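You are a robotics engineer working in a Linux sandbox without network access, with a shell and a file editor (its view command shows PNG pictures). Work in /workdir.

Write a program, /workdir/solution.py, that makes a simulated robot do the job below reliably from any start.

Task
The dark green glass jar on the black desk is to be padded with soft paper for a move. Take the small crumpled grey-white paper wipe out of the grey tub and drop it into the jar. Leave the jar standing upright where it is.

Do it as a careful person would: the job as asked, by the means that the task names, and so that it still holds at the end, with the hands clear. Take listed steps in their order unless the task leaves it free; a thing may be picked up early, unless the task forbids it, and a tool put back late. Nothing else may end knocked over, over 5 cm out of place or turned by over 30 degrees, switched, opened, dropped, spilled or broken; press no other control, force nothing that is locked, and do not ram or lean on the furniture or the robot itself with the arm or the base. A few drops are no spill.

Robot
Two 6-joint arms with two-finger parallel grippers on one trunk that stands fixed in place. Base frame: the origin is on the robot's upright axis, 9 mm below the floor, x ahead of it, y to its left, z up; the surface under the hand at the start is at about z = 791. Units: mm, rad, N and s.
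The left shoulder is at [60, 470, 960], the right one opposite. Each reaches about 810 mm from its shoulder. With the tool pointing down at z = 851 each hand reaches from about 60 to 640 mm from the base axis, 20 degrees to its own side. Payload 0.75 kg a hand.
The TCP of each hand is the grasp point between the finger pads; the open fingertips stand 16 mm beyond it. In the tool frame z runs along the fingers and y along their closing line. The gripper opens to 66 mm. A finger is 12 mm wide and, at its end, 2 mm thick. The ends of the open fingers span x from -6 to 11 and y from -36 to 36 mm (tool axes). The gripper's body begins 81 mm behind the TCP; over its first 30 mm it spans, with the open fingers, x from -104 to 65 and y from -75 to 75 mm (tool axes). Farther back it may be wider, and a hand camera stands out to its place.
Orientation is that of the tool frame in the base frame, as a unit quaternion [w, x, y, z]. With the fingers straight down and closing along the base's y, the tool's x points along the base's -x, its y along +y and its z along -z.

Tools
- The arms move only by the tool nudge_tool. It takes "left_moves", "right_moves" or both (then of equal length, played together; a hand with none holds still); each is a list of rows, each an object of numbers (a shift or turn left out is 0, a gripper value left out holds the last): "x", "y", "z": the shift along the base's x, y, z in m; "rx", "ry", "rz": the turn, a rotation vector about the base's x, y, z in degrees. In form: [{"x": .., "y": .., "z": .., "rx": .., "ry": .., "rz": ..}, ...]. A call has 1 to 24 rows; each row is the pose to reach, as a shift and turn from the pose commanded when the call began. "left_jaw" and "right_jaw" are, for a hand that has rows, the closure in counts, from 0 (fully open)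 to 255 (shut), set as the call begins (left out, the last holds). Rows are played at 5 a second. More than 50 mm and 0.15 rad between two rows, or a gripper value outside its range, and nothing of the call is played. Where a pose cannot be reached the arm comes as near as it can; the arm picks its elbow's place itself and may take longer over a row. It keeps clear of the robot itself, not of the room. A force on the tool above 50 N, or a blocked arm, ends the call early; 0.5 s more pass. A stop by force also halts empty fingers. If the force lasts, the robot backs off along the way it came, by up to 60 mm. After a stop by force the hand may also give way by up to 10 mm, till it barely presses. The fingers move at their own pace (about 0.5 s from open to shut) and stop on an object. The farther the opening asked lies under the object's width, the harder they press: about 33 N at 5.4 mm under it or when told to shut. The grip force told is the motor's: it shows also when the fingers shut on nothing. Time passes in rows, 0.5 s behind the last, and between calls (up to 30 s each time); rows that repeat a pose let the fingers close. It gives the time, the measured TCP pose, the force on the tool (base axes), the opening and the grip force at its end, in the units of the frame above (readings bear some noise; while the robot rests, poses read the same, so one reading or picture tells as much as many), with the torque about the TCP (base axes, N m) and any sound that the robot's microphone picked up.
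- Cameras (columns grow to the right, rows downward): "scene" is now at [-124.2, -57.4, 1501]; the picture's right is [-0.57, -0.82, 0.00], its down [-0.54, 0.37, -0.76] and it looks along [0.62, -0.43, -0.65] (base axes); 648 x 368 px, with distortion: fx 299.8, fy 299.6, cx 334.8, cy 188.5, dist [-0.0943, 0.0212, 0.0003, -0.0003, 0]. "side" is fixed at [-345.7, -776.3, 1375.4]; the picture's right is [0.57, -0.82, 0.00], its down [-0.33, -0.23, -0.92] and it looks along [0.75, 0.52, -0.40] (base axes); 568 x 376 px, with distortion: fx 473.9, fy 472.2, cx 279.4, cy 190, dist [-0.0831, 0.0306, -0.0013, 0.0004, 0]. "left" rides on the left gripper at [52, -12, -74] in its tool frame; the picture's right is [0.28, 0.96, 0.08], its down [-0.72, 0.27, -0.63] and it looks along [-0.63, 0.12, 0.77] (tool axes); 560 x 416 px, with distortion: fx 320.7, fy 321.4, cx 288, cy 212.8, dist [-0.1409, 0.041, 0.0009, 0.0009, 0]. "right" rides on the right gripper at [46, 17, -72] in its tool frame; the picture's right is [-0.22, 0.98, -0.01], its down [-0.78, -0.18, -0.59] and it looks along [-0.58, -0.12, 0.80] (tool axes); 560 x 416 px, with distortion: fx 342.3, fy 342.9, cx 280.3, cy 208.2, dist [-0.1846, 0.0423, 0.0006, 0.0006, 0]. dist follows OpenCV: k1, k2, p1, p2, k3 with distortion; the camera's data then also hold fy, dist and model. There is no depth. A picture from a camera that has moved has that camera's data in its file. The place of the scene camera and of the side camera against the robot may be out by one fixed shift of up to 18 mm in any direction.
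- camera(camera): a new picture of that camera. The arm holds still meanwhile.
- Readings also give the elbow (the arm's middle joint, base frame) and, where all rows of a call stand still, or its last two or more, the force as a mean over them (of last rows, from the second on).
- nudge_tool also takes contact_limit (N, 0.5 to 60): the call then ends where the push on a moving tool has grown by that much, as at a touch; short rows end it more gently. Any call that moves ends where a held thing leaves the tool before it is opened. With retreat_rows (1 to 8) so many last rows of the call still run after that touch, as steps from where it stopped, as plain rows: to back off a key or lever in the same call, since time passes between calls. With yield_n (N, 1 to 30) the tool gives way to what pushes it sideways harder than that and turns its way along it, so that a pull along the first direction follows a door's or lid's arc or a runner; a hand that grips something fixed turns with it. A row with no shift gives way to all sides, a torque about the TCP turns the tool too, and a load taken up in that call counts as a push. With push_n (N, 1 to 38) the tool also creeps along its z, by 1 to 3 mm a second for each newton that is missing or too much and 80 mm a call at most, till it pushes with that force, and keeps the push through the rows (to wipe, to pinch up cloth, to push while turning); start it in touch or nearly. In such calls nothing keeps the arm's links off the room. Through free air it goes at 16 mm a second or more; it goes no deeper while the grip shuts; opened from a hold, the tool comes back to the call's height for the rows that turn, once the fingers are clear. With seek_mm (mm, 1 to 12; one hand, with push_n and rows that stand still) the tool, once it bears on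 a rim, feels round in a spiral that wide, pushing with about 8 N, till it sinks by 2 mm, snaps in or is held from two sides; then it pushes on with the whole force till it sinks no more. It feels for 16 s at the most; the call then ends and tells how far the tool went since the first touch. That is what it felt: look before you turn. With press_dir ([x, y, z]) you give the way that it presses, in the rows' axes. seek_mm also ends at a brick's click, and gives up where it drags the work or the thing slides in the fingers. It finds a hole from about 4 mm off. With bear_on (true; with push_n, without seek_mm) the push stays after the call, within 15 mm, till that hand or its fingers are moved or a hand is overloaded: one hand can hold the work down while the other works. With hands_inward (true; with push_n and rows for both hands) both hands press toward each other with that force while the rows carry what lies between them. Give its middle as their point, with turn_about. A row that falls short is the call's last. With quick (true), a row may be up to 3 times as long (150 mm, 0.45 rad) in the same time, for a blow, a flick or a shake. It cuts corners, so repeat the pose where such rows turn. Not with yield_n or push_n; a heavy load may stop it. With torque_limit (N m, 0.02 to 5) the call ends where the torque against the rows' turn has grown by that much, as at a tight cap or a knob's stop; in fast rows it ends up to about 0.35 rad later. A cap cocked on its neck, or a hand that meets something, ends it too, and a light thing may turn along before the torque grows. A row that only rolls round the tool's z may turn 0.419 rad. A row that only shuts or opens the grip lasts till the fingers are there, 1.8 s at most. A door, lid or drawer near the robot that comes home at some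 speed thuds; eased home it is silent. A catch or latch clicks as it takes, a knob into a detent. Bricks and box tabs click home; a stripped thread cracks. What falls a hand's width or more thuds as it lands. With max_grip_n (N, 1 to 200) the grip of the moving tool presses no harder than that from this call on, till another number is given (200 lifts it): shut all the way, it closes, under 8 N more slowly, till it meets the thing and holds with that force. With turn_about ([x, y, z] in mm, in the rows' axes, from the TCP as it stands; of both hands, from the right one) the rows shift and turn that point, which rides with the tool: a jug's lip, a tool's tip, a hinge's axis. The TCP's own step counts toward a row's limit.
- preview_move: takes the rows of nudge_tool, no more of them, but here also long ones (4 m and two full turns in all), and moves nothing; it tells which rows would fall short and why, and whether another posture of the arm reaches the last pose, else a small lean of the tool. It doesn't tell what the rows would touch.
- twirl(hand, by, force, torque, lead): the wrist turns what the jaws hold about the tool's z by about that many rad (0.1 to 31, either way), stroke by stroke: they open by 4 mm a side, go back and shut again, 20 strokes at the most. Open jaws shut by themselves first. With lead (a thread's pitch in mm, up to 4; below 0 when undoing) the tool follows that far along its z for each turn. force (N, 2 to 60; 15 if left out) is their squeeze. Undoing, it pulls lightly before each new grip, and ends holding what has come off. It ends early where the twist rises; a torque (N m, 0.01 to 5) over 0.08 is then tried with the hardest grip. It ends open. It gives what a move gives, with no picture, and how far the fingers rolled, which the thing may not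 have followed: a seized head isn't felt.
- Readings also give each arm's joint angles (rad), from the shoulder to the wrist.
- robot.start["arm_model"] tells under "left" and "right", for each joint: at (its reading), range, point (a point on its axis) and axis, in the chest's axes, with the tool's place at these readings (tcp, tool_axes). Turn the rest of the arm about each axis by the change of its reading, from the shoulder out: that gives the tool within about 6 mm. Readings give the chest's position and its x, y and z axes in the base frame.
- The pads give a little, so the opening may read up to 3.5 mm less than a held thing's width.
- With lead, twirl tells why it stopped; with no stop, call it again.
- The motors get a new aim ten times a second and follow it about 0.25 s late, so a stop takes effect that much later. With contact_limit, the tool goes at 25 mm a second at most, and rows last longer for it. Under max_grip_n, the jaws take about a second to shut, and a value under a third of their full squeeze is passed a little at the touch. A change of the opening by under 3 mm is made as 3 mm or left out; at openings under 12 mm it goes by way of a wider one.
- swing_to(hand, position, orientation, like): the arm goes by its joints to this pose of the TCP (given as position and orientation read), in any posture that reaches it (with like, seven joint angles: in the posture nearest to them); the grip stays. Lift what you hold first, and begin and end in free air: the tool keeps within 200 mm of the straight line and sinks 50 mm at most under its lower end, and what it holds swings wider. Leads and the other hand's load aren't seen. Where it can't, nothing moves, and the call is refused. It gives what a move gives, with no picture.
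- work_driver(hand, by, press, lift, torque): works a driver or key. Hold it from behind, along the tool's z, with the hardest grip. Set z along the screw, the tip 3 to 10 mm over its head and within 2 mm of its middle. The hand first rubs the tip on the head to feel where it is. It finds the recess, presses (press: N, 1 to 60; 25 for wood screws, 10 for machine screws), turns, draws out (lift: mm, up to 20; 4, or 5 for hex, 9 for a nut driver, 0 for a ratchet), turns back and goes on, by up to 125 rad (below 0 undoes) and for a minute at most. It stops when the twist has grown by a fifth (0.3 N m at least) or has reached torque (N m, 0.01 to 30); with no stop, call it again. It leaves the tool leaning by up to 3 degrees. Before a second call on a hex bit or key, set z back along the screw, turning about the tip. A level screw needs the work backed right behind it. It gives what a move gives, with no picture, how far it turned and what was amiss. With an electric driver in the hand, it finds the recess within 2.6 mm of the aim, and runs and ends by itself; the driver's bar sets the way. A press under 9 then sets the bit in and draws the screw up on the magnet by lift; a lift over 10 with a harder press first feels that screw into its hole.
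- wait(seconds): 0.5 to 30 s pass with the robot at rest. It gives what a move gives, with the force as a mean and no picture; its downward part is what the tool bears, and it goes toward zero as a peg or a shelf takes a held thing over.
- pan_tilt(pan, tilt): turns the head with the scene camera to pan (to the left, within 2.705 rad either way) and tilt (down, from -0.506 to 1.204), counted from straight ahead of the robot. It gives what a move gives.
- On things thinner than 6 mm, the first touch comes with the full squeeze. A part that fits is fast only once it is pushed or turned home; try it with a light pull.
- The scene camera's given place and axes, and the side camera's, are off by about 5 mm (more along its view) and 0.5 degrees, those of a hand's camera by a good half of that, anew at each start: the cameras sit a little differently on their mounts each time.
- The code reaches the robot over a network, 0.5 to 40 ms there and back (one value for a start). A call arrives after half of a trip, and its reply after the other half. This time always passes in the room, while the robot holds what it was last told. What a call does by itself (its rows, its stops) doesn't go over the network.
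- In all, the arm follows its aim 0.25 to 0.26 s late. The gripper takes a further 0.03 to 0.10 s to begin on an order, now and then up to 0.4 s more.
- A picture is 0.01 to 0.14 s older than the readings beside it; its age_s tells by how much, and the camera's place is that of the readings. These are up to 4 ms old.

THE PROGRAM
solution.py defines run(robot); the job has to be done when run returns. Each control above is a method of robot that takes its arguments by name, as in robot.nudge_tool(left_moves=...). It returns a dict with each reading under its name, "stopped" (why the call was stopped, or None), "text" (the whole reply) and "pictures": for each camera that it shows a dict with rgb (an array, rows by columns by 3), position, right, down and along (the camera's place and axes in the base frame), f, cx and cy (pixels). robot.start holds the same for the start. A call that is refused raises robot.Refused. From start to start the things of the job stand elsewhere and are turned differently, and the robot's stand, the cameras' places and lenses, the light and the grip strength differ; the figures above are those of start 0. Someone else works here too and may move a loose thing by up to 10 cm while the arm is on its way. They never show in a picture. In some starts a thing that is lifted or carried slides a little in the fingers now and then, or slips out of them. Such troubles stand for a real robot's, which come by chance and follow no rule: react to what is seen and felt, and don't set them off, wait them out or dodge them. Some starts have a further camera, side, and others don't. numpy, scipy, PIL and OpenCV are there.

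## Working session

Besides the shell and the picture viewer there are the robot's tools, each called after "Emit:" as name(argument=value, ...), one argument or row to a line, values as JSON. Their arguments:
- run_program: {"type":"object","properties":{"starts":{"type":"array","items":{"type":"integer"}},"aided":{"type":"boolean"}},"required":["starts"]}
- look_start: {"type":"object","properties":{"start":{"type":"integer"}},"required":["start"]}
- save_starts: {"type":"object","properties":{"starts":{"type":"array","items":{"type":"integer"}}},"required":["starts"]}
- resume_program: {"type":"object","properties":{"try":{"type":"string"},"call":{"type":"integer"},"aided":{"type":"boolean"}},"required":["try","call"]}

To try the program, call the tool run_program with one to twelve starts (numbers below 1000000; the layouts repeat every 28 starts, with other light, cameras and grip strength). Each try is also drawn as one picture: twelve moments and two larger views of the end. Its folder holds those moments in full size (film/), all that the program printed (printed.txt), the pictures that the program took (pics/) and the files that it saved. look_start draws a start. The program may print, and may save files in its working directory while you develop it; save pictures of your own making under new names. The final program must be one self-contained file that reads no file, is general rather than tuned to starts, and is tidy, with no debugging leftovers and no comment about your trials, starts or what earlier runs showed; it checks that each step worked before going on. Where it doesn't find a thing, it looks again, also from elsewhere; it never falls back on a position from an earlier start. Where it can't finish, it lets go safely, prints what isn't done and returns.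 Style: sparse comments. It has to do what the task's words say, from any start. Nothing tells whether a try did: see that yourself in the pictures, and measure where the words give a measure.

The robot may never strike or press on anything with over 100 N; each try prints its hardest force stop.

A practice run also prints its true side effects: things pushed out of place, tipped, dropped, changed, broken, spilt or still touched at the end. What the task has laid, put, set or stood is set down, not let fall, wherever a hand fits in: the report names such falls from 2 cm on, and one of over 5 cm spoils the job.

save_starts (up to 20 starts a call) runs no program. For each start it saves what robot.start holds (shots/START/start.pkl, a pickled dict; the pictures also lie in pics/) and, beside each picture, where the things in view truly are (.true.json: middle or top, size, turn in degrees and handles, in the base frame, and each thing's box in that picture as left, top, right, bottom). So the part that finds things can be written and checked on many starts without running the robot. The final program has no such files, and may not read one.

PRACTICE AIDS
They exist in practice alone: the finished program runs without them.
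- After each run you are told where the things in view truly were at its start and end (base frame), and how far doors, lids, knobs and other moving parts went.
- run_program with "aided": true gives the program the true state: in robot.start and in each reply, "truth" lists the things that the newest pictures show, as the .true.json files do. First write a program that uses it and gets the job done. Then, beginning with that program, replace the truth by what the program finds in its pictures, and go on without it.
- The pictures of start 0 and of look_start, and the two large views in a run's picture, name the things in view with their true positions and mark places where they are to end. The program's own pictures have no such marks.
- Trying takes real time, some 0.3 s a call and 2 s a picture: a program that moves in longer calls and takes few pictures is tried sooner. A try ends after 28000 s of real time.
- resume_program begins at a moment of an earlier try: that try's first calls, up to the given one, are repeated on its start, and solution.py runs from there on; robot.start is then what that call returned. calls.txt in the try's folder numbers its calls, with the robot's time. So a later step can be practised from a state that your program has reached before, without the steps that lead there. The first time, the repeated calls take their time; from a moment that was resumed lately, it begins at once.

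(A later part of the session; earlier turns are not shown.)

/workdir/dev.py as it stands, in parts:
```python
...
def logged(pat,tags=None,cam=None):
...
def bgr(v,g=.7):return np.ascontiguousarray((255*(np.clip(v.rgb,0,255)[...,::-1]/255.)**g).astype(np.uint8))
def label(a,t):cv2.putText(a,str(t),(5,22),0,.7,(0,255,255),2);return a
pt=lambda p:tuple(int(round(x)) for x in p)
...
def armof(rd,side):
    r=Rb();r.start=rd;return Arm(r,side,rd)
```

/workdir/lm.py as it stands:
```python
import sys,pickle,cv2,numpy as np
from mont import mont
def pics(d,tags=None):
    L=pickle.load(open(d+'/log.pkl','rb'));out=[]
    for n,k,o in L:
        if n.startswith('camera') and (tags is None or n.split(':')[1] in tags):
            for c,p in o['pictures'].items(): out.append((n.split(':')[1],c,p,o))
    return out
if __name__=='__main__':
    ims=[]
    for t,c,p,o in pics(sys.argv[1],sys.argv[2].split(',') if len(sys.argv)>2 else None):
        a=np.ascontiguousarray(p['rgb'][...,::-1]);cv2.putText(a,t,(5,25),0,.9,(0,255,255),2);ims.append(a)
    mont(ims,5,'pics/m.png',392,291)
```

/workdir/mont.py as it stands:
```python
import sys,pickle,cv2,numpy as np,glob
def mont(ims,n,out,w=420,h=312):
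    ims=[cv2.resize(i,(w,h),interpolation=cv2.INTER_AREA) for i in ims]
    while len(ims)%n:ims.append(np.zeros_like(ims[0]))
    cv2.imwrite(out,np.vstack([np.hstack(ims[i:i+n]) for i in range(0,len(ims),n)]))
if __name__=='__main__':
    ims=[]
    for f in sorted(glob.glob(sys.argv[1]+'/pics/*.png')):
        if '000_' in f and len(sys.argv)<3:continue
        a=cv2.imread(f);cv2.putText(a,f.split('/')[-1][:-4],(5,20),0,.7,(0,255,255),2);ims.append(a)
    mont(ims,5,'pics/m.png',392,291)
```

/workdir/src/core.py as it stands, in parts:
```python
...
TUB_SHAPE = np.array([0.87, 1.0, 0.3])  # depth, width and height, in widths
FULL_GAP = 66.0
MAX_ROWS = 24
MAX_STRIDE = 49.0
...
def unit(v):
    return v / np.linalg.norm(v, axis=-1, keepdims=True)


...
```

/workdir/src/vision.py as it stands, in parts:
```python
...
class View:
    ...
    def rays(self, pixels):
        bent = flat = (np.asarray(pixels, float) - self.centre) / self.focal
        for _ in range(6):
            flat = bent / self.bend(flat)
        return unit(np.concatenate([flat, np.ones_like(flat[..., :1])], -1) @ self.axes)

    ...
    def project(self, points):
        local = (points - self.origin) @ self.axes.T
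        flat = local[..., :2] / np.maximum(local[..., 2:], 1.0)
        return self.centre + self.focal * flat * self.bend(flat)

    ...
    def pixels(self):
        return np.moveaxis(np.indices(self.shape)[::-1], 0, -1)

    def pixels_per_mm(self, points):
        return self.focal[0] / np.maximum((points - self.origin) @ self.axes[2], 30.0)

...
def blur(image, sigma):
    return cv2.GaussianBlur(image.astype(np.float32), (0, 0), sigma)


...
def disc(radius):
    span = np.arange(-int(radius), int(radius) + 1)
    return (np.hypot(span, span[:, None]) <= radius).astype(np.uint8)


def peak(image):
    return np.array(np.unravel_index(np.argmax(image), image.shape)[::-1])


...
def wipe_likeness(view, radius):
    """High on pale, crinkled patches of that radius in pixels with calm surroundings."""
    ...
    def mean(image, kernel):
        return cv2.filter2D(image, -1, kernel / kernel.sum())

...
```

```bash
cd /workdir && cat src/vision.py && cat dev.py && cat v3.py
```

```text
# ---------------------------------------------------------------- pictures

class View:
    def __init__(self, picture):
        self.rgb = np.asarray(picture["rgb"], np.float32)
        self.origin = np.array(picture["position"], float)
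        self.axes = np.array([picture["right"], picture["down"], picture["along"]], float)
        self.focal = np.array([picture["f"], picture.get("fy", picture["f"])])
        self.centre = np.array([picture["cx"], picture["cy"]])
        self.dist = np.array(picture.get("dist", np.zeros(5)), float)
        self.shape = self.rgb.shape[:2]
        self.hidden = np.zeros(self.shape, bool)

    def rays(self, pixels):
        bent = flat = (np.asarray(pixels, float) - self.centre) / self.focal
        for _ in range(6):
            flat = bent / self.bend(flat)
        return unit(np.concatenate([flat, np.ones_like(flat[..., :1])], -1) @ self.axes)

    def bend(self, flat):
        square = np.minimum(np.sum(flat ** 2, -1, keepdims=True), 2.5)
        return 1 + self.dist[0] * square + self.dist[1] * square ** 2

    def project(self, points):
        local = (points - self.origin) @ self.axes.T
        flat = local[..., :2] / np.maximum(local[..., 2:], 1.0)
        return self.centre + self.focal * flat * self.bend(flat)

    def onto(self, pixels, z):
        rays = self.rays(pixels)
        return self.origin + rays * (z - self.origin[2]) / np.minimum(rays[..., 2:], -1e-3)

    def pixels(self):
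        return np.moveaxis(np.indices(self.shape)[::-1], 0, -1)

    def pixels_per_mm(self, points):
        return self.focal[0] / np.maximum((points - self.origin) @ self.axes[2], 30.0)

    def sample(self, image, points):
        """The image's values where the points show; NaN where they are out of sight."""
        where = np.moveaxis(self.project(points), -1, 0)[::-1]
        return ndimage.map_coordinates(np.where(self.hidden, np.nan, image), where, order=1, cval=np.nan)

    def hide(self, points):
        corners = np.clip(self.project(points), -5000, 5000).astype(np.int32)
        self.hidden |= cv2.fillConvexPoly(np.zeros(self.shape, np.uint8), cv2.convexHull(corners), 1) > 0

    def shade(self):
        return np.log(self.rgb.mean(-1) + 12)

    def tints(self):
        """Red and blue against green, as log ratios, with the colour cast taken out."""
        logs = np.log(blur(self.rgb, 1.0) + 6)
        ratios = logs[..., ::2] - logs[..., 1:2]
        return np.moveaxis(ratios - np.median(ratios[logs[..., 1] < 5], axis=0), -1, 0)


def blur(image, sigma):
    return cv2.GaussianBlur(image.astype(np.float32), (0, 0), sigma)


def ramp(value, zero, one):
    return np.clip((value - zero) / (one - zero), 0, 1)


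def disc(radius):
    span = np.arange(-int(radius), int(radius) + 1)
    return (np.hypot(span, span[:, None]) <= radius).astype(np.uint8)


def peak(image):
    return np.array(np.unravel_index(np.argmax(image), image.shape)[::-1])


def jar_likeness(view):
    red, blue = view.tints()
    return ramp(blue, -0.12, -0.34) * ramp(red, 0.03, -0.04)


def glass_likeness(view):
    red, blue = view.tints()
    return ramp(red, -0.3, -0.7) * ramp(blue, 0.55, 0.35)


# ---------------------------------------------------------------- finding things

def find_screen_middle(view):
    """The pixel where the monitor's blue tracks are densest."""
    red, blue = view.tints()
    lit = cv2.dilate(view.rgb[..., 2], disc(3)) > 0.75 * np.percentile(view.rgb[..., 2], 99.5)
    density = blur((blue - red > 0.2) & lit, 0.08 * view.focal[0])
    return peak(density) if density.max() > 0.15 else None


def find_screen_edge(view):
    """The pixels of the lit screen's lower left and lower right corner."""
    middle = find_screen_middle(view)
    if middle is None:
        return None
    blue = blur(view.rgb[..., 2], 0.8)
    near = np.linalg.norm(view.pixels() - middle, axis=-1) < 0.12 * view.focal[0]
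    parts, _ = ndimage.label(ndimage.binary_opening(blue > 0.58 * np.percentile(blue[near], 90)))
    screen = parts == np.argmax(np.bincount(parts[near & (parts > 0)]))
    hull = cv2.convexHull(view.pixels()[screen].astype(np.float32))
    corners = cv2.approxPolyN(hull, 4).reshape(-1, 2)
    lower = corners[np.argsort(view.rays(corners)[:, 2])[:2]]
    return lower[np.argsort(lower[:, 0])]


def find_upright(view, likeness, feet, radius, height):
    """The foot, among those given, of the upright cylinder that best covers the likeness."""
    away = unit((feet - view.origin) * [1, 1, 0])
    frames = np.stack([radius * away, radius * np.cross(UP, away), np.tile(height * UP, (len(feet), 1))], 1)
    levels = np.linspace(0, 1, 6)
    inner = np.vstack([lattice([0], [-0.65, 0, 0.65], levels), [[-0.65, 0, 0], [0.65, 0, 1]]])
    outer = np.vstack([lattice([0], [-1.35, 1.35], levels), lattice([-1.35], [-0.6, 0, 0.6], [0]),
                       lattice([1.35], [-0.6, 0, 0.6], [1])])
    inside, outside = (np.nan_to_num(view.sample(likeness, feet[:, None] + part @ frames), nan=0.3).mean(1)
                       for part in (inner, outer))
    best = np.argmax(inside - outside)
    return feet[best], inside[best] - outside[best]


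def find_tub(view, middle, heading):
    """The rim's corners of the tub that stands on the desk near the given point."""
    shade = blur(view.shade(), 0.7)
    signs = np.array([[-1, -1, 0], [1, -1, 0], [1, 1, 0], [-1, 1, 0]])
    shares = np.linspace(0.1, 0.9, 7)[:, None, None, None]

    def drop(points, across, full):
        step = view.sample(shade, points - 2 * across) - view.sample(shade, points + 6 * across)
        return np.maximum(np.nan_to_num(np.clip(step / full, -1, 1)).mean(0), 0)

    def fit(middles, turn, width):
        corners = Rotation.from_rotvec(turn * UP).apply(signs * TUB_SHAPE * width / 2)
        rise = width * TUB_SHAPE * UP
        runs = np.roll(corners, -1, 0) - corners
        out = unit(np.cross(runs, UP))
        feet = middles[:, None] + corners + shares * runs
        facing = np.sign(np.sum((feet[0] - view.origin) * out, -1))
        sides = drop(feet + rise, facing[..., None] * out, 0.5) + 0.5 * (facing < 0) * drop(feet, out, 0.5)
        score = np.sqrt(sides).sum(-1)
        return score.max(), middles[np.argmax(score)], corners + rise

    coarse, fine = np.arange(-150, 151, 6), np.arange(-8, 9, 2)
    fits = []
    for width in np.arange(245, 330, 7):
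        _, rough, _ = fit(middle + lattice(coarse, coarse, [0]), heading, width)
        fits += [fit(rough + lattice(fine, fine, [0]), heading + turn, width) for turn in np.linspace(-0.15, 0.15, 11)]
    _, middle, corners = max(fits, key=lambda found: found[0])
    return middle + corners


def crinkle(shade):
    """From 0 to 1: how much the shade varies in all directions at once."""
    down, right = np.gradient(shade)
    a, b, c = blur(right * right, 1.3), blur(down * down, 1.3), blur(right * down, 1.3)
    gap = np.hypot(a - b, 2 * c)
    weak, strong = np.sqrt(np.maximum(a + b - gap, 0)), np.sqrt(a + b + gap)
    grain = np.percentile(weak, 30)
    return ramp(weak - 0.2 * strong, grain + 0.002, 1.5 * grain + 0.02)


def wipe_likeness(view, radius):
    """High on pale, crinkled patches of that radius in pixels with calm surroundings."""
    scale = 8 / radius
    shade = cv2.resize(blur(view.shade(), max(0.5, 0.5 / scale)), None, fx=scale, fy=scale, interpolation=cv2.INTER_CUBIC)
    inner, ring = disc(7.5), disc(18) - np.pad(disc(12), 6)

    def mean(image, kernel):
        return cv2.filter2D(image, -1, kernel / kernel.sum())

    busy = crinkle(shade)
    uneven = np.sqrt(np.maximum(mean(shade ** 2, ring) - mean(shade, ring) ** 2, 0))
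    score = mean(busy, inner) - mean(busy, ring) - 0.2 * ramp(uneven, 0.1, 0.5)
    red, blue = (blur(tint, radius / 2) for tint in view.tints())
    return cv2.resize(score, view.shape[::-1]) * ramp(np.hypot(red, blue + 0.03), 0.3, 0.18)
exec(open('src/core.py').read());exec(open('src/vision.py').read())
import pickle,glob,sys,time
from room2 import desk,TT,YAW,truth
from mont import mont
np.set_printoptions(suppress=True,precision=1,linewidth=200)
def shots(R=range(40)):
    for s in R:
        d=pickle.load(open(f'shots/{s}/start.pkl','rb'));yield s,'start','scene',d['pictures']['scene'],{**TT(s%28),**truth(s)},d
def logged(pat,tags=None,cam=None):
    for f in sorted(glob.glob(f'runs/{pat}/log.pkl')):
        s=int(f.split('start')[1].split('/')[0]);L=pickle.load(open(f,'rb'));T=dict(TT(s%28));rd=dict(L[0][2])
        for n,k,o in L:
            t=o.get('truth') or []
            if isinstance(t,dict):t=t['things']
            for x in t:T[x['name']]=x
            if not n.startswith('camera'):
                rd.update({a:b for a,b in o.items() if a!='pictures' or n=='start'});continue
            c=k['camera'];tag=n.split(':')[1]
            if (tags is None or tag in tags) and (cam is None or (c=='scene')==(cam=='scene')):yield s,tag,c,o['pictures'][c],dict(T),dict(rd)
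def bgr(v,g=.7):return np.ascontiguousarray((255*(np.clip(v.rgb,0,255)[...,::-1]/255.)**g).astype(np.uint8))
def label(a,t):cv2.putText(a,str(t),(5,22),0,.7,(0,255,255),2);return a
pt=lambda p:tuple(int(round(x)) for x in p)
class Rb:pass
def armof(rd,side):
    r=Rb();r.start=rd;return Arm(r,side,rd)
exec(open('dev.py').read())
TUB_ASPECT=.867;TUB_HEIGHT=88
import itertools
ims=[];E=[]
for s,tag,c,p,T,rd in itertools.chain(shots(),logged('00[46]*',['s0'],'scene')):
    v=View(p);M,W,sc=desk(s);dz=T['pen jar']['foot_top_z'][0];w=np.array(T['crumpled wipe']['centre']);r=17*v.pixels_per_mm(w)
    t0=time.time();L=wipe_likeness(v,r);g=(v.onto(v.pixels(),w[2])-w)@M.T;L*=(abs(g[...,0])<260)&(abs(g[...,1]-100)<400)
    u=peak(L);best=L.max();e=v.onto(u,w[2])-w;L[np.linalg.norm(v.pixels()-u,axis=-1)<2.5*r]=0;u2=peak(L)
    v.origin-=e;C=find_tub(v,at_height(w,dz),np.radians(YAW[s%28]));t=T.get('grey parts tub')
    red,blue=(blur(x,r/2)[u[1],u[0]] for x in v.tints())
    if t:E.append(np.r_[((C.mean(0)-t['centre'])@M.T)[:2],apart(C[1],C[2])-t['size'][0],s])
    print(s,'e%.0f %.2f/%.2f'%(np.linalg.norm(e),best,L.max()),end=' | ' if len(ims)%8<7 else '\n')
    a=bgr(v);cv2.polylines(a,[v.project(C).round().astype(np.int32)],True,(0,0,255));a=cv2.getRectSubPix(a,(200,170),tuple(map(float,v.project(C.mean(0)))));ims.append(label(a,s))
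print(time.time()-t0);E=np.array(E);print(E.mean(0),E.std(0),E[abs(E[:,:3]).max(1)>14])
mont(ims[:40],10,'pics/m.png',196,166)
```

```bash
cd /workdir && cat mkaided.py && cat logwrap.py && cat lm2.py && cat room2.py && ls runs | head -50
```

```text
import sys
exec(open('plancheck.py').read().split("if __name__")[0])
tabl=[(TT(s)['pen jar']['centre'],TT(s)['crumpled wipe']['centre'],YAW[s],TT(s)['pen jar']['foot_top_z']) for s in range(28)]
open('solution.py','w').write(open('src/core.py').read()+'\nTAB='+repr(tabl)+open('logwrap.py').read()+'''
def run(robot):
    b=Log(robot);F=open('out.txt','w')
    try: go(b,lambda *a:print(*a,file=F))
    except Trouble as e: print(e)
    finally: pickle.dump(b.log,open('log.pkl','wb'));F.close()
def go(b,P):
    np.set_printoptions(suppress=True,precision=1)
    W=lambda:np.array(b.T['crumpled wipe']['centre'])
    J=lambda:np.array(b.T['pen jar']['centre'][:2]+[b.T['pen jar']['foot_top_z'][1]])
    rd=dict(b.start);A={s:Arm(b,s,rd) for s in SIDES}
    def mv(p,R=None,x=None,blocks=None,**k):
        x=x or a
        if blocks:x.travel(p,R,blocks)
        else:x.move(p,R,**k)
        P('  mv',p,'err',x.position-p,'F %.0f'%np.linalg.norm(rd[x.side+'_contact_force']),np.round(rd[x.side+'_joint angles'],2).tolist(),[k for k in('heard',) if k in rd['text']],'reach' in rd['text'],rd['time'])
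    for x in A.values():mv(x.shoulder+[190,0,max(130,x.position[2]-960)],tool_axes(0,0),x,step=40)
    hd=b.start['pictures']['scene']['position'];m=W()-hd
    rd.update(b.pan_tilt(pan=float(heading_of(m))+.08,tilt=.68))
    b.tag='s0';b.camera(camera='scene')
    _,W0,y,(dz,_)=min(TAB,key=lambda t:apart(t[0],J())+apart(t[1],W()));y=np.radians(y);n=level(y);l=level(y+np.pi/2);sc=(dz-9)/750
    dz=b.T['pen jar']['foot_top_z'][0];W0=W()
    f=lambda a,c:at_height(W0,dz)+sc*(a*n+c*l)
    def tub():
        t=b.T.get('grey parts tub',dict(centre=f(-19,-28),size=np.array([300,260,90])*sc))
        L,D,H=t['size'];C=[t['centre']+a*D/2*n+c*L/2*l for a,c in[(-1,-1),(-1,1),(1,1),(1,-1)]]
        return [Block(C[i],C[i-1],2,dz+H) for i in range(4)]
    g=np.array(b.T['drinking glass']['centre']) if 'drinking glass' in b.T else f(250,400)
    room=[Block(f(277,257),f(277,-400),15,dz+540*sc),Block(g,g,38*sc,dz+138*sc),Block(f(155,506),f(155,1000),30*sc,dz+470*sc,dz+285*sc),Block(f(155,506),f(450,506),30*sc,dz+470*sc),Block(f(-45,537),f(450,537),30*sc,dz+150*sc)]
    a=min(A.values(),key=lambda a:apart(a.shoulder,J()))
    last=[W(),J()]
    def pic(c,tag):
        b.tag=tag;b.camera(camera=c);b.tag='';P(tag,c,W(),J(),'in hand',(W()-a.position)@a.axes,a.gap)
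        if apart(J(),last[1])>3:print('JAR MOVED',tag,last[1],J(),rd['time'])
        if tag[0] in'sw' and apart(W(),last[0])>3:print('WIPE MOVED',tag,last[0],W(),rd['time'])
        last[:]=W(),J()
    mv(*a.pose_to_see(W(),max(1000-W()[2],190)),blocks=room);pic(a.side,'w0')
    s=1 if a.side=='right' else -1
    mv(*a.pose_to_see(W(),150,-40*s));pic(a.side,'w1')
    mv(*a.pose_to_see(W(),130,40*s));pic(a.side,'w1')
    pic('scene','s2')
    w=W();q=plan_pinch(a,w,dz+2,tub()+room);P('plan',q.clearance,q.cost);h=a.heading_to(w)
    if not q.works:print('no pinch');return
    d=unit(UP-q.axes[:,2]);mv(q.position+75*d,q.axes);pic(a.side,'w2');mv(q.position+30*d,step=10);a.settle(q.position+30*d);pic(a.side,'w2')
    mv(q.position,step=8);a.settle(q.position);pic(a.side,'w3')
    a.set_gap(0,8,max_grip_n=6.5);pic(a.side,'h0')
    mv(q.position+70*d,step=15);p=at_height(q.position-70*level(h),J()[2]+60);mv(p);pic(a.side,'h1');pic('scene','h1')
    r=plan_release(a,J(),np.array([5,0,11.]),y,room+tub());P('rel',r.clearance)
    mv(entry_to(r.position,y),r.axes,blocks=room+tub());pic(a.side,'j0')
    mv(r.position-45*n+40*UP,step=15);pic(a.side,'j1')
    mv(r.position-10*n+20*UP,step=10);pic(a.side,'j2')
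    mv(r.position+10*UP,step=6);pic(a.side,'j2')
    e=J()+(r.position+r.axes@[5,0,11]-J())[2]*UP-W()
    if np.linalg.norm(e)<30:a.settle(a.position+e)
    pic(a.side,'j3');print('at release',W()-J(),a.gap)
    a.set_gap(66);pic(a.side,'d0')
    mv(r.position-10*n+35*UP,step=10);pic(a.side,'d1');mv(entry_to(r.position,y),step=20);pic(a.side,'d2');print('end',W()-J())
''')

import pickle
class Log:
    def __init__(s,r):
        s.r=r;s.start=r.start;s.Refused=r.Refused;s.log=[('start',{},r.start)];s.T={};s.note(r.start);s.tag=''
    def note(s,o):
        t=o.get('truth') or []
        if isinstance(t,dict):t=t.get('things',[])
        for x in t:s.T[x['name']]=x
    def __getattr__(s,n):
        def f(**k):
            o=getattr(s.r,n)(**k);s.note(o);s.log.append((n+':'+s.tag,k,dict(o,T=dict(s.T))));return o
        return f
from lm import *
ims=[]
for d in sys.argv[3:]:
  for t,c,p,o in pics(d,sys.argv[1].split(',')):
    if c=='scene' and t[0]!='s':continue
    a=np.ascontiguousarray((255*(p['rgb'][...,::-1]/255.)**.75).astype(np.uint8));cv2.putText(a,d.split('start')[1]+' '+t,(5,25),0,.9,(0,255,255),2);ims.append(a)
n=int(sys.argv[2]);w=1960//n;mont(ims,n,'pics/m.png',w,int(w*.74))
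from room import *
YAW={0:-40,1:6,2:5,3:49,4:42,5:3,6:4,7:2,8:50,9:7,10:-1,11:-2,12:-1,13:39,14:7,15:5,16:5,17:44,18:-7,19:-4,20:-5,21:45,22:2,23:-40,24:-7,25:-7,26:0,27:3}
def desk(s):
    T=TT(s%28);sc=(T['pen jar']['foot_top_z'][0]-9)/750;W=np.array(T['crumpled wipe']['centre']);W[2]=T['pen jar']['foot_top_z'][0]
    a=np.radians(YAW[s%28]);M=np.array([[np.cos(a),np.sin(a),0],[-np.sin(a),np.cos(a),0],[0,0,1]])
    return M,W,sc
def tri(obs):
    A=np.zeros((3,3));b=np.zeros(3)
    for s,c,uv in obs:
        p=pickle.load(open(f'shots/{s}/start.pkl','rb'))['pictures'][c];M,W,sc=desk(s)
        d=M@ray(p,np.array(uv)/1.5)[0];d/=np.linalg.norm(d);o=M@(p['position']-W)/sc;Q=np.eye(3)-np.outer(d,d);A+=Q;b+=Q@o
    return np.linalg.solve(A,b)
if __name__=='__main__':
    print('mon bl',tri([(16,'scene',(444,277)),(20,'scene',(367,850-564)),(16,'side',(1140-972,346))]))
    print('mon tl',tri([(16,'scene',(433,90)),(20,'scene',(320,666-564)),(16,'side',(1122-972,96))]))
    print('mon tr',tri([(16,'scene',(776,100)),(20,'scene',(590,640-564)),(16,'side',(1405-972,94))]))
    print('syn ft',tri([(16,'scene',(296,363)),(20,'scene',(279,995-564)),(16,'side',(1097-972,465)),(4,'side',(1503-972,866-564))]))
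    print('syn top',tri([(20,'scene',(245,858-564)),(4,'side',(1628-972,794-564)),(16,'side',(992-972,312))]))
    print('mod',tri([(16,'scene',(350,178)),(20,'scene',(243,810-564)),(16,'side',(1040-972,230)),(4,'side',(1608-972,741-564))]))
    print('tub',tri([(16,'scene',(487,416)),(20,'scene',(502,936-564)),(16,'side',(1372-972,398))]))
003_start0
003_start1
003_start16
003_start19
004_start10
004_start15
004_start17
004_start18
004_start2
004_start20
004_start23
004_start25
004_start26
004_start4
004_start5
004_start7
005_start0
005_start23
005_start28
006_start61
006_start73
006_start79
006_start81
006_start82
007_start82
008_start82
009_start82
010_start33
010_start38
010_start48
010_start54
011_start33
011_start38
011_start54
```

View /workdir/start0/pics/000_scene.png

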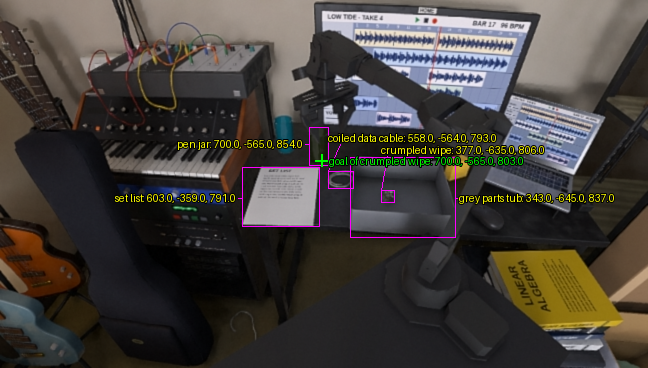

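```bash
cd /workdir && python lm2.py s0,w0,w1,w2,w3,h1,j0,j1,j2,j3,d0,d1,d2 4 runs/006_start61 && cat lm.py mont.py plancheck.py; ls runs/006_start61
```

```text
import sys,pickle,cv2,numpy as np
from mont import mont
def pics(d,tags=None):
    L=pickle.load(open(d+'/log.pkl','rb'));out=[]
    for n,k,o in L:
        if n.startswith('camera') and (tags is None or n.split(':')[1] in tags):
            for c,p in o['pictures'].items(): out.append((n.split(':')[1],c,p,o))
    return out
if __name__=='__main__':
    ims=[]
    for t,c,p,o in pics(sys.argv[1],sys.argv[2].split(',') if len(sys.argv)>2 else None):
        a=np.ascontiguousarray(p['rgb'][...,::-1]);cv2.putText(a,t,(5,25),0,.9,(0,255,255),2);ims.append(a)
    mont(ims,5,'pics/m.png',392,291)
import sys,pickle,cv2,numpy as np,glob
def mont(ims,n,out,w=420,h=312):
    ims=[cv2.resize(i,(w,h),interpolation=cv2.INTER_AREA) for i in ims]
    while len(ims)%n:ims.append(np.zeros_like(ims[0]))
    cv2.imwrite(out,np.vstack([np.hstack(ims[i:i+n]) for i in range(0,len(ims),n)]))
if __name__=='__main__':
    ims=[]
    for f in sorted(glob.glob(sys.argv[1]+'/pics/*.png')):
        if '000_' in f and len(sys.argv)<3:continue
        a=cv2.imread(f);cv2.putText(a,f.split('/')[-1][:-4],(5,20),0,.7,(0,255,255),2);ims.append(a)
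    mont(ims,5,'pics/m.png',392,291)
exec(open('src/core.py').read())
from room2 import desk,TT,YAW
import pickle,time
class Rb: pass
GL={17:(235,385),23:(215,375)}
def world(s):
    M,W,sc=desk(s);T=TT(s);f=lambda *p:W+sc*M.T@np.array(p,float)
    t=T.get('grey parts tub',dict(centre=f(-19,-28,45),size=np.array([300,260,90])*sc))
    c=np.array(t['centre']);L,D,H=t['size'];C=[c+M.T@[a*D/2,b*L/2,0] for a,b in[(-1,-1),(-1,1),(1,1),(1,-1)]]
    tub=[Block(C[i],C[i-1],2,W[2]+H) for i in range(4)]
    g=f(*GL.get(s,(270,385)),0)
    room=[Block(f(275,259,0),f(275,-400,0),15,W[2]+540*sc),Block(g,g,36*sc,W[2]+138*sc),
      Block(f(155,506,0),f(155,1000,0),30*sc,W[2]+470*sc,W[2]+285*sc),Block(f(155,506,0),f(450,506,0),30*sc,W[2]+470*sc),Block(f(-45,537,0),f(450,537,0),30*sc,W[2]+150*sc)]
    return f,tub,room
def put(a,p,R):
    x,y,z,w=Rotation.from_matrix(R).as_quat();a.readings[a.side+'_position']=p;a.readings[a.side+'_orientation']=[w,x,y,z]
if __name__=='__main__':
  for s in range(28):
    r=Rb();r.start=pickle.load(open(f'shots/{s}/start.pkl','rb'));T=TT(s);f,tub,room=world(s)
    j=T['pen jar'];J=at_height(j['centre'],j['foot_top_z'][1]);W=np.array(T['crumpled wipe']['centre']);y=np.radians(YAW[s])
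    a=Arm(r,'right' if s in(0,20,23) else 'left',dict(r.start));t=time.time()
    p=plan_release(a,J,np.array([5,0,11.]),y,room+tub);q=plan_pinch(a,W,j['foot_top_z'][0]+2,tub+room)
    e=lambda p:(Rotation.from_matrix(p.axes).as_euler('ZYZ',degrees=True)*[1,-1,1]+[-YAW[s],180,0]).round()
    u=at_height(q.position-50*level(a.heading_to(W)),J[2]+60);put(a,u,a.leaned_to_reach(u,a.heading_to(W),.2));P,R=a.path(entry_to(p.position,y),p.axes,30,np.zeros(3))
    print(s,'drop',e(p),'h %.0f clr %.0f res %.2f'%((p.position+p.axes@[5,0,11]-J)[2],p.clearance,a.reserve(p.position,p.axes)),np.round(a.wrist_angles(p.position,p.axes),1),'route %d %.0f %.2f'%(len(P),a.clearance(P,R,10,room+tub).min(),a.reserve(P,R).min()),'| pick',e(q),q.gap,'clr %.0f'%(q.clearance),q.works,'%.2f'%(time.time()-t))
calls.txt
film
film.png
log.pkl
out.txt
pics
printed.txt
solution.py
```

View /workdir/pics/m.png

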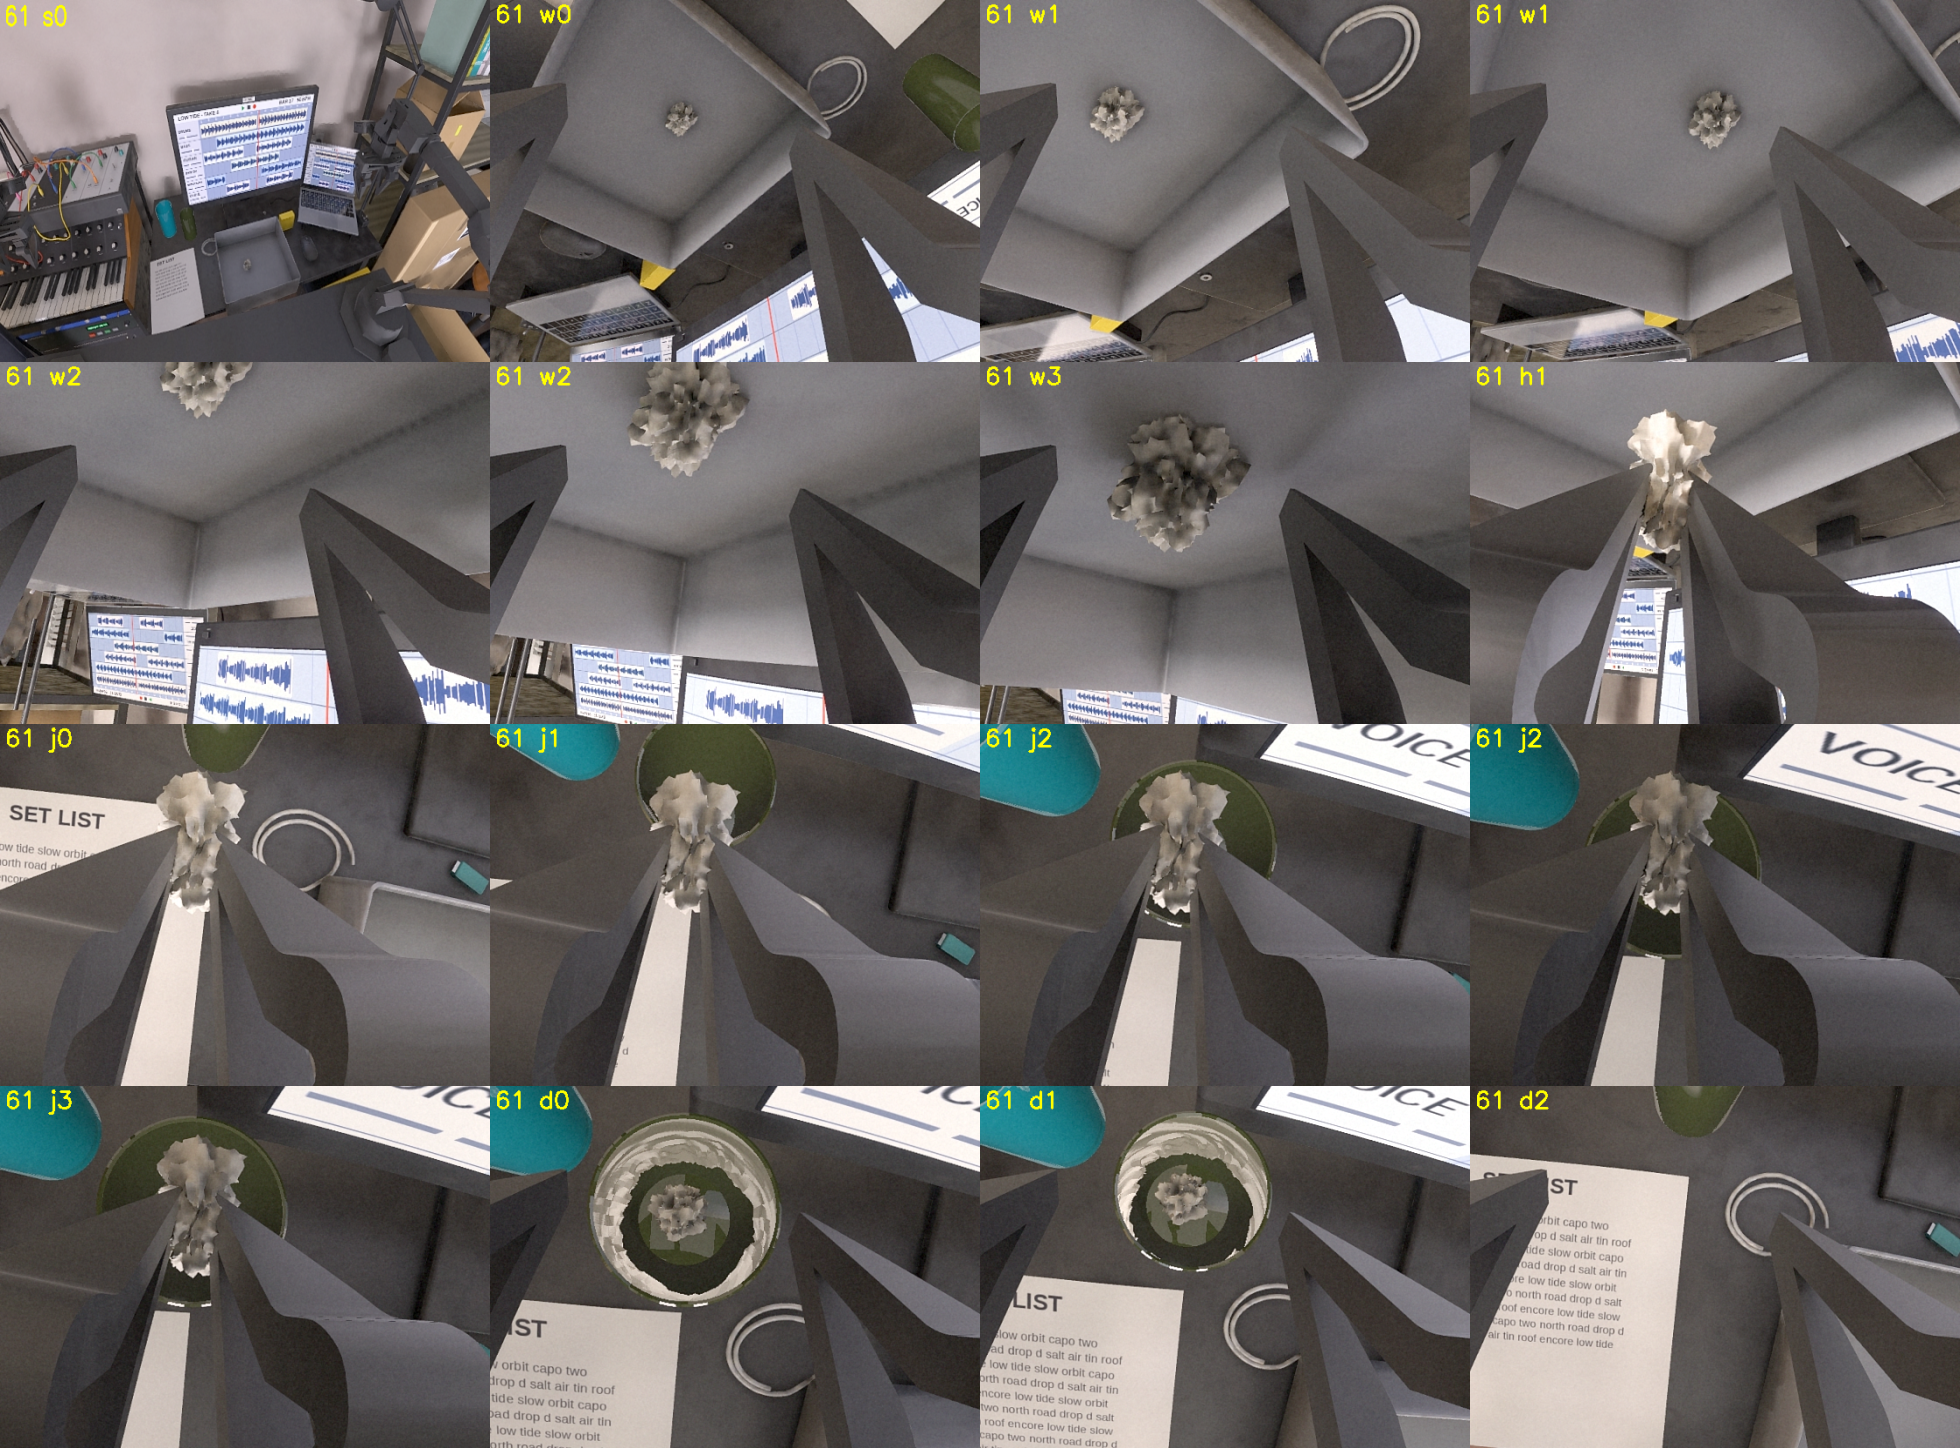

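```bash
cd /workdir && cat >> src/vision.py <<'EOF'


def trace_wipe(view, pixel, radius):
    """The middle and the mean radius, in pixels, of the crinkled patch round that pixel."""
    scale, half = 24 / radius, 56
    warp = np.c_[scale * np.eye(2), half - scale * np.asarray(pixel, float)]
    shade = cv2.warpAffine(blur(view.shade(), max(0.6, 0.7 / scale)), warp, (2 * half + 1,) * 2,
                           flags=cv2.INTER_CUBIC, borderMode=cv2.BORDER_REPLICATE)
    sharp = blur(np.abs(shade - blur(shade, 1.6)), 0.9)
    reach = np.hypot(*(np.indices(shade.shape) - half))
    calm, busy = np.median(sharp[reach > 34]), np.median(sharp[reach < 18])
    patch = (sharp > calm + 0.45 * (busy - calm)).astype(np.uint8)
    patch = ndimage.binary_fill_holes(cv2.morphologyEx(patch, cv2.MORPH_CLOSE, disc(2.5)) & (reach < 38))
    body = cv2.morphologyEx(patch.astype(np.uint8), cv2.MORPH_OPEN, disc(13))
    if not body[half, half]:
        return np.asarray(pixel, float), np.nan
    middle = np.array(ndimage.center_of_mass(body))[::-1]
    return pixel + (middle - half) / scale, np.sqrt(body.sum() / np.pi) / scale
EOF
cat > v4.py <<'EOF'
exec(open('dev.py').read())
ims=[];out={}
for s,tag,c,p,T,rd in logged('00[46]*',['w0','w1','w2','w3'],'hand'):
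    v=View(p);w=np.array(T['crumpled wipe']['centre']);r=17*v.pixels_per_mm(w);u0=v.project(w)
    L=wipe_likeness(v,r);L2=L*(np.linalg.norm(v.pixels()-u0,axis=-1)<6*r+30);u=peak(L2);b=L2.max()
    L2[np.linalg.norm(v.pixels()-u,axis=-1)<2.5*r]=0
    m,R=trace_wipe(v,u,r)
    if np.isfinite(R):m,R=trace_wipe(v,m,R)
    out.setdefault(s,[]).append('%s %.2f/%.2f r%.1f'%(tag,b,L2.max(),R/r*17))
    a=bgr(v);cv2.circle(a,pt(u),2,(255,0,0),-1)
    if np.isfinite(R):cv2.circle(a,pt(m),int(round(R)),(0,0,255))
    a=cv2.resize(cv2.getRectSubPix(a,(int(5*r),)*2,tuple(map(float,m))),(160,160));ims.append(label(a,f'{s} {tag}'))
for s in out:print(s,' | '.join(out[s]))
mont(ims,14,'pics/m.png',140,140)
EOF
python v4.py
```

```text
10 w0 0.95/0.22 r19.2 | w1 0.98/0.24 r19.3 | w2 0.70/0.39 r18.0 | w3 0.80/0.44 r18.8
15 w0 0.94/0.25 r21.4 | w1 0.92/0.19 r21.1 | w2 0.74/0.43 r22.4 | w3 0.81/0.15 r21.3
17 w0 0.98/0.23 r19.0 | w1 0.98/0.27 r18.7 | w2 0.96/0.27 r19.1 | w3 0.84/0.34 r19.1
18 w0 0.97/0.27 r19.2 | w1 0.98/0.32 r19.0 | w2 0.95/0.36 r17.8 | w3 0.73/0.37 r18.8
2 w0 0.93/0.26 r21.3 | w1 0.94/0.17 r20.7 | w2 0.89/0.35 r19.8 | w3 0.72/0.35 r19.0
20 w0 0.97/0.14 r19.6 | w1 0.96/0.20 r20.8 | w2 0.94/0.40 r20.4 | w3 0.81/0.39 r19.9
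23 w0 0.89/0.26 r21.9 | w1 0.87/0.27 r22.1 | w2 0.85/0.42 r22.8 | w3 0.74/0.28 r22.5
25 w0 0.96/0.26 r18.8 | w1 0.99/0.26 r18.7 | w2 0.74/0.15 r17.6 | w3 0.74/0.35 r17.4
26 w0 0.96/0.29 r19.6 | w1 0.95/0.28 r20.2 | w2 0.95/0.42 r19.7 | w3 0.79/0.42 r19.2
4 w0 0.94/0.21 r20.9 | w1 0.94/0.24 r20.6 | w2 0.85/0.35 r19.7 | w3 0.77/0.28 r18.4
5 w0 0.95/0.24 r17.7 | w1 0.98/0.24 r18.6 | w2 0.82/0.36 r17.0 | w3 0.71/0.27 r16.8
7 w0 0.97/0.28 r19.5 | w1 0.97/0.24 r19.2 | w2 0.96/0.25 r19.5 | w3 0.81/0.25 r18.9
61 w0 0.99/0.20 r18.6 | w1 0.98/0.26 r19.1 | w1 0.99/0.38 r18.7 | w2 1.00/0.21 r24.6 | w2 0.73/0.31 r17.5 | w3 0.78/0.49 r17.1
73 w0 0.94/0.15 r18.7 | w1 0.97/0.28 r19.0 | w1 0.98/0.30 r18.6 | w2 0.99/0.36 r18.6 | w2 0.98/0.35 r18.7 | w3 0.81/0.34 r18.9
79 w0 0.92/0.23 r21.9 | w1 0.88/0.22 r21.5 | w1 0.90/0.26 r21.9 | w2 0.90/0.34 r21.4 | w2 0.88/0.30 r21.6 | w3 0.76/0.28 r21.4
81 w0 0.96/0.23 r18.9 | w1 0.92/0.23 r19.4 | w1 0.99/0.33 r18.1 | w2 0.99/0.40 r18.3 | w2 0.93/0.29 r17.7 | w3 0.68/0.39 r17.8
82 w0 0.95/0.16 r18.7 | w1 0.96/0.21 r20.7 | w1 0.91/0.20 r20.1 | w2 0.74/0.27 r19.2 | w2 0.98/0.33 r19.3 | w3 0.83/0.35 r18.1
```

View /workdir/pics/m.png

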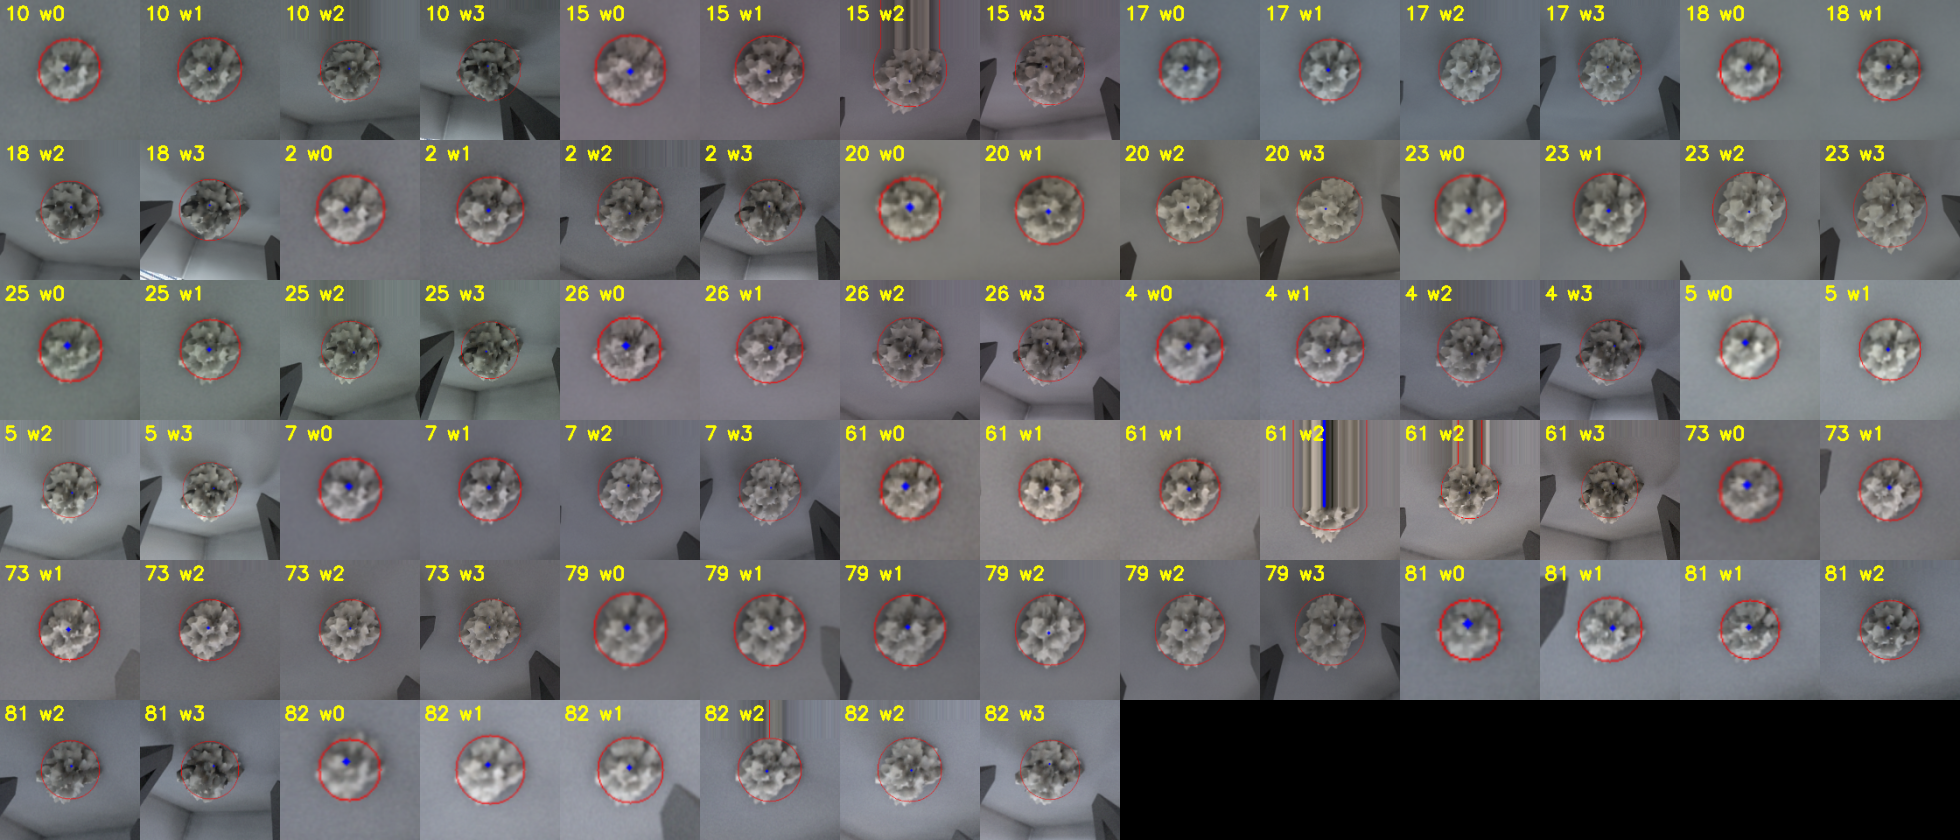

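```bash
cd /workdir && python - <<'EOF'
s=open('src/vision.py').read()
s=s[:s.index('def trace_wipe')]
s+='''def trace_wipe(view, pixel, radius):
    """The pixels of the crinkled patch round that pixel."""
    scale, half = 24 / radius, 56
    warp = np.c_[scale * np.eye(2), half - scale * np.asarray(pixel, float)]
    shade = cv2.warpAffine(blur(view.shade(), max(0.6, 0.7 / scale)), warp, (2 * half + 1,) * 2,
                           flags=cv2.INTER_CUBIC, borderMode=cv2.BORDER_REPLICATE)
    sharp = blur(np.abs(shade - blur(shade, 1.6)), 0.9)
    reach = np.hypot(*(np.indices(shade.shape) - half))
    calm, busy = np.median(sharp[reach > 34]), np.median(sharp[reach < 18])
    patch = (sharp > calm + 0.45 * (busy - calm)).astype(np.uint8)
    patch = ndimage.binary_fill_holes(cv2.morphologyEx(patch, cv2.MORPH_CLOSE, disc(2.5)) & (reach < 38))
    body = cv2.morphologyEx(patch.astype(np.uint8), cv2.MORPH_OPEN, disc(13))
    return pixel + (np.argwhere(body if body[half, half] else reach < 24)[:, ::-1] - half) / scale


@dataclass
class Sighting:
    """A ball seen from a hand: where the hand and its camera were, its direction and angular radius."""
    hand: np.ndarray
    view: View
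    ray: np.ndarray
    size: float


def triangulate(sightings, guess):
    """Middle and radius of the ball, and the error in the hand's tilt, which is the same in all sightings."""
    def misfit(x):
        terms = [x[4:] / 0.05, [(x[3] - WIPE_RADIUS) / 2.0]]
        for age, seen in enumerate(reversed(sightings)):
            tilt = Rotation.from_rotvec(x[4:] @ seen.view.axes)
            offset = tilt.inv().apply(x[:3] - seen.hand) + seen.hand - seen.view.origin
            distance = np.linalg.norm(offset)
            doubt = 0.4 + 0.3 * min(age, 1) + distance / 250
            terms += [(offset - distance * seen.ray) / doubt, [(distance * seen.size - x[3]) / 0.8]]
        return np.concatenate(terms)

    fit = least_squares(misfit, np.r_[guess, WIPE_RADIUS, 0, 0, 0], x_scale=[1] * 4 + [0.01] * 3)
    return fit.x[:3], fit.x[3], fit.x[4:], np.abs(fit.fun).max()
'''
open('src/vision.py','w').write(s)
c=open('src/core.py').read()
c=c.replace("FULL_GAP = 66.0\n","WIPE_RADIUS = 18.5\nFULL_GAP = 66.0\n")
open('src/core.py','w').write(c)
EOF
cat > v4.py <<'EOF'
exec(open('dev.py').read())
S={};TR={}
for s,tag,c,p,T,rd in logged('00[46]*',['w0','w1','w2','w3'],'hand'):
    v=View(p);w=np.array(T['crumpled wipe']['centre']);r=17.5*v.pixels_per_mm(w);u0=v.project(w)
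    L=wipe_likeness(v,r);L2=L*(np.linalg.norm(v.pixels()-u0,axis=-1)<6*r+30);u=peak(L2)
    P=trace_wipe(v,u,r)
    if P[:,1].min()<-1:continue
    R=v.rays(P);m=unit(R.mean(0));S.setdefault(s,[]).append((tag,Sighting(np.array(rd[c+'_position']),v,m,np.sqrt(2*((R-m)**2).sum(1).mean())),armof(rd,c)));TR[s]=(w,T)
for s in S:
    w,T=TR[s];o=[]
    for tags in (['w0','w1'],['w0','w1','w2'],['w0','w1','w2','w3']):
        W,r,t,res=triangulate([x for g,x,_ in S[s] if g in tags],w);o.append('%s r%.1f t%s %.1f'%(W-w,r,np.degrees(t),res))
    print(s,' | '.join(o),T['crumpled wipe']['size'],'h%.1f'%(w[2]-T['pen jar']['foot_top_z'][0]))
EOF
python v4.py
```

```text
Traceback (most recent call last):
  File "/workdir/v4.py", line 13, in <module>
    print(s,' | '.join(o),T['crumpled wipe']['size'],'h%.1f'%(w[2]-T['pen jar']['foot_top_z'][0]))
                          ~~~~~~~~~~~~~~~~~~^^^^^^^^
KeyError: 'size'
```

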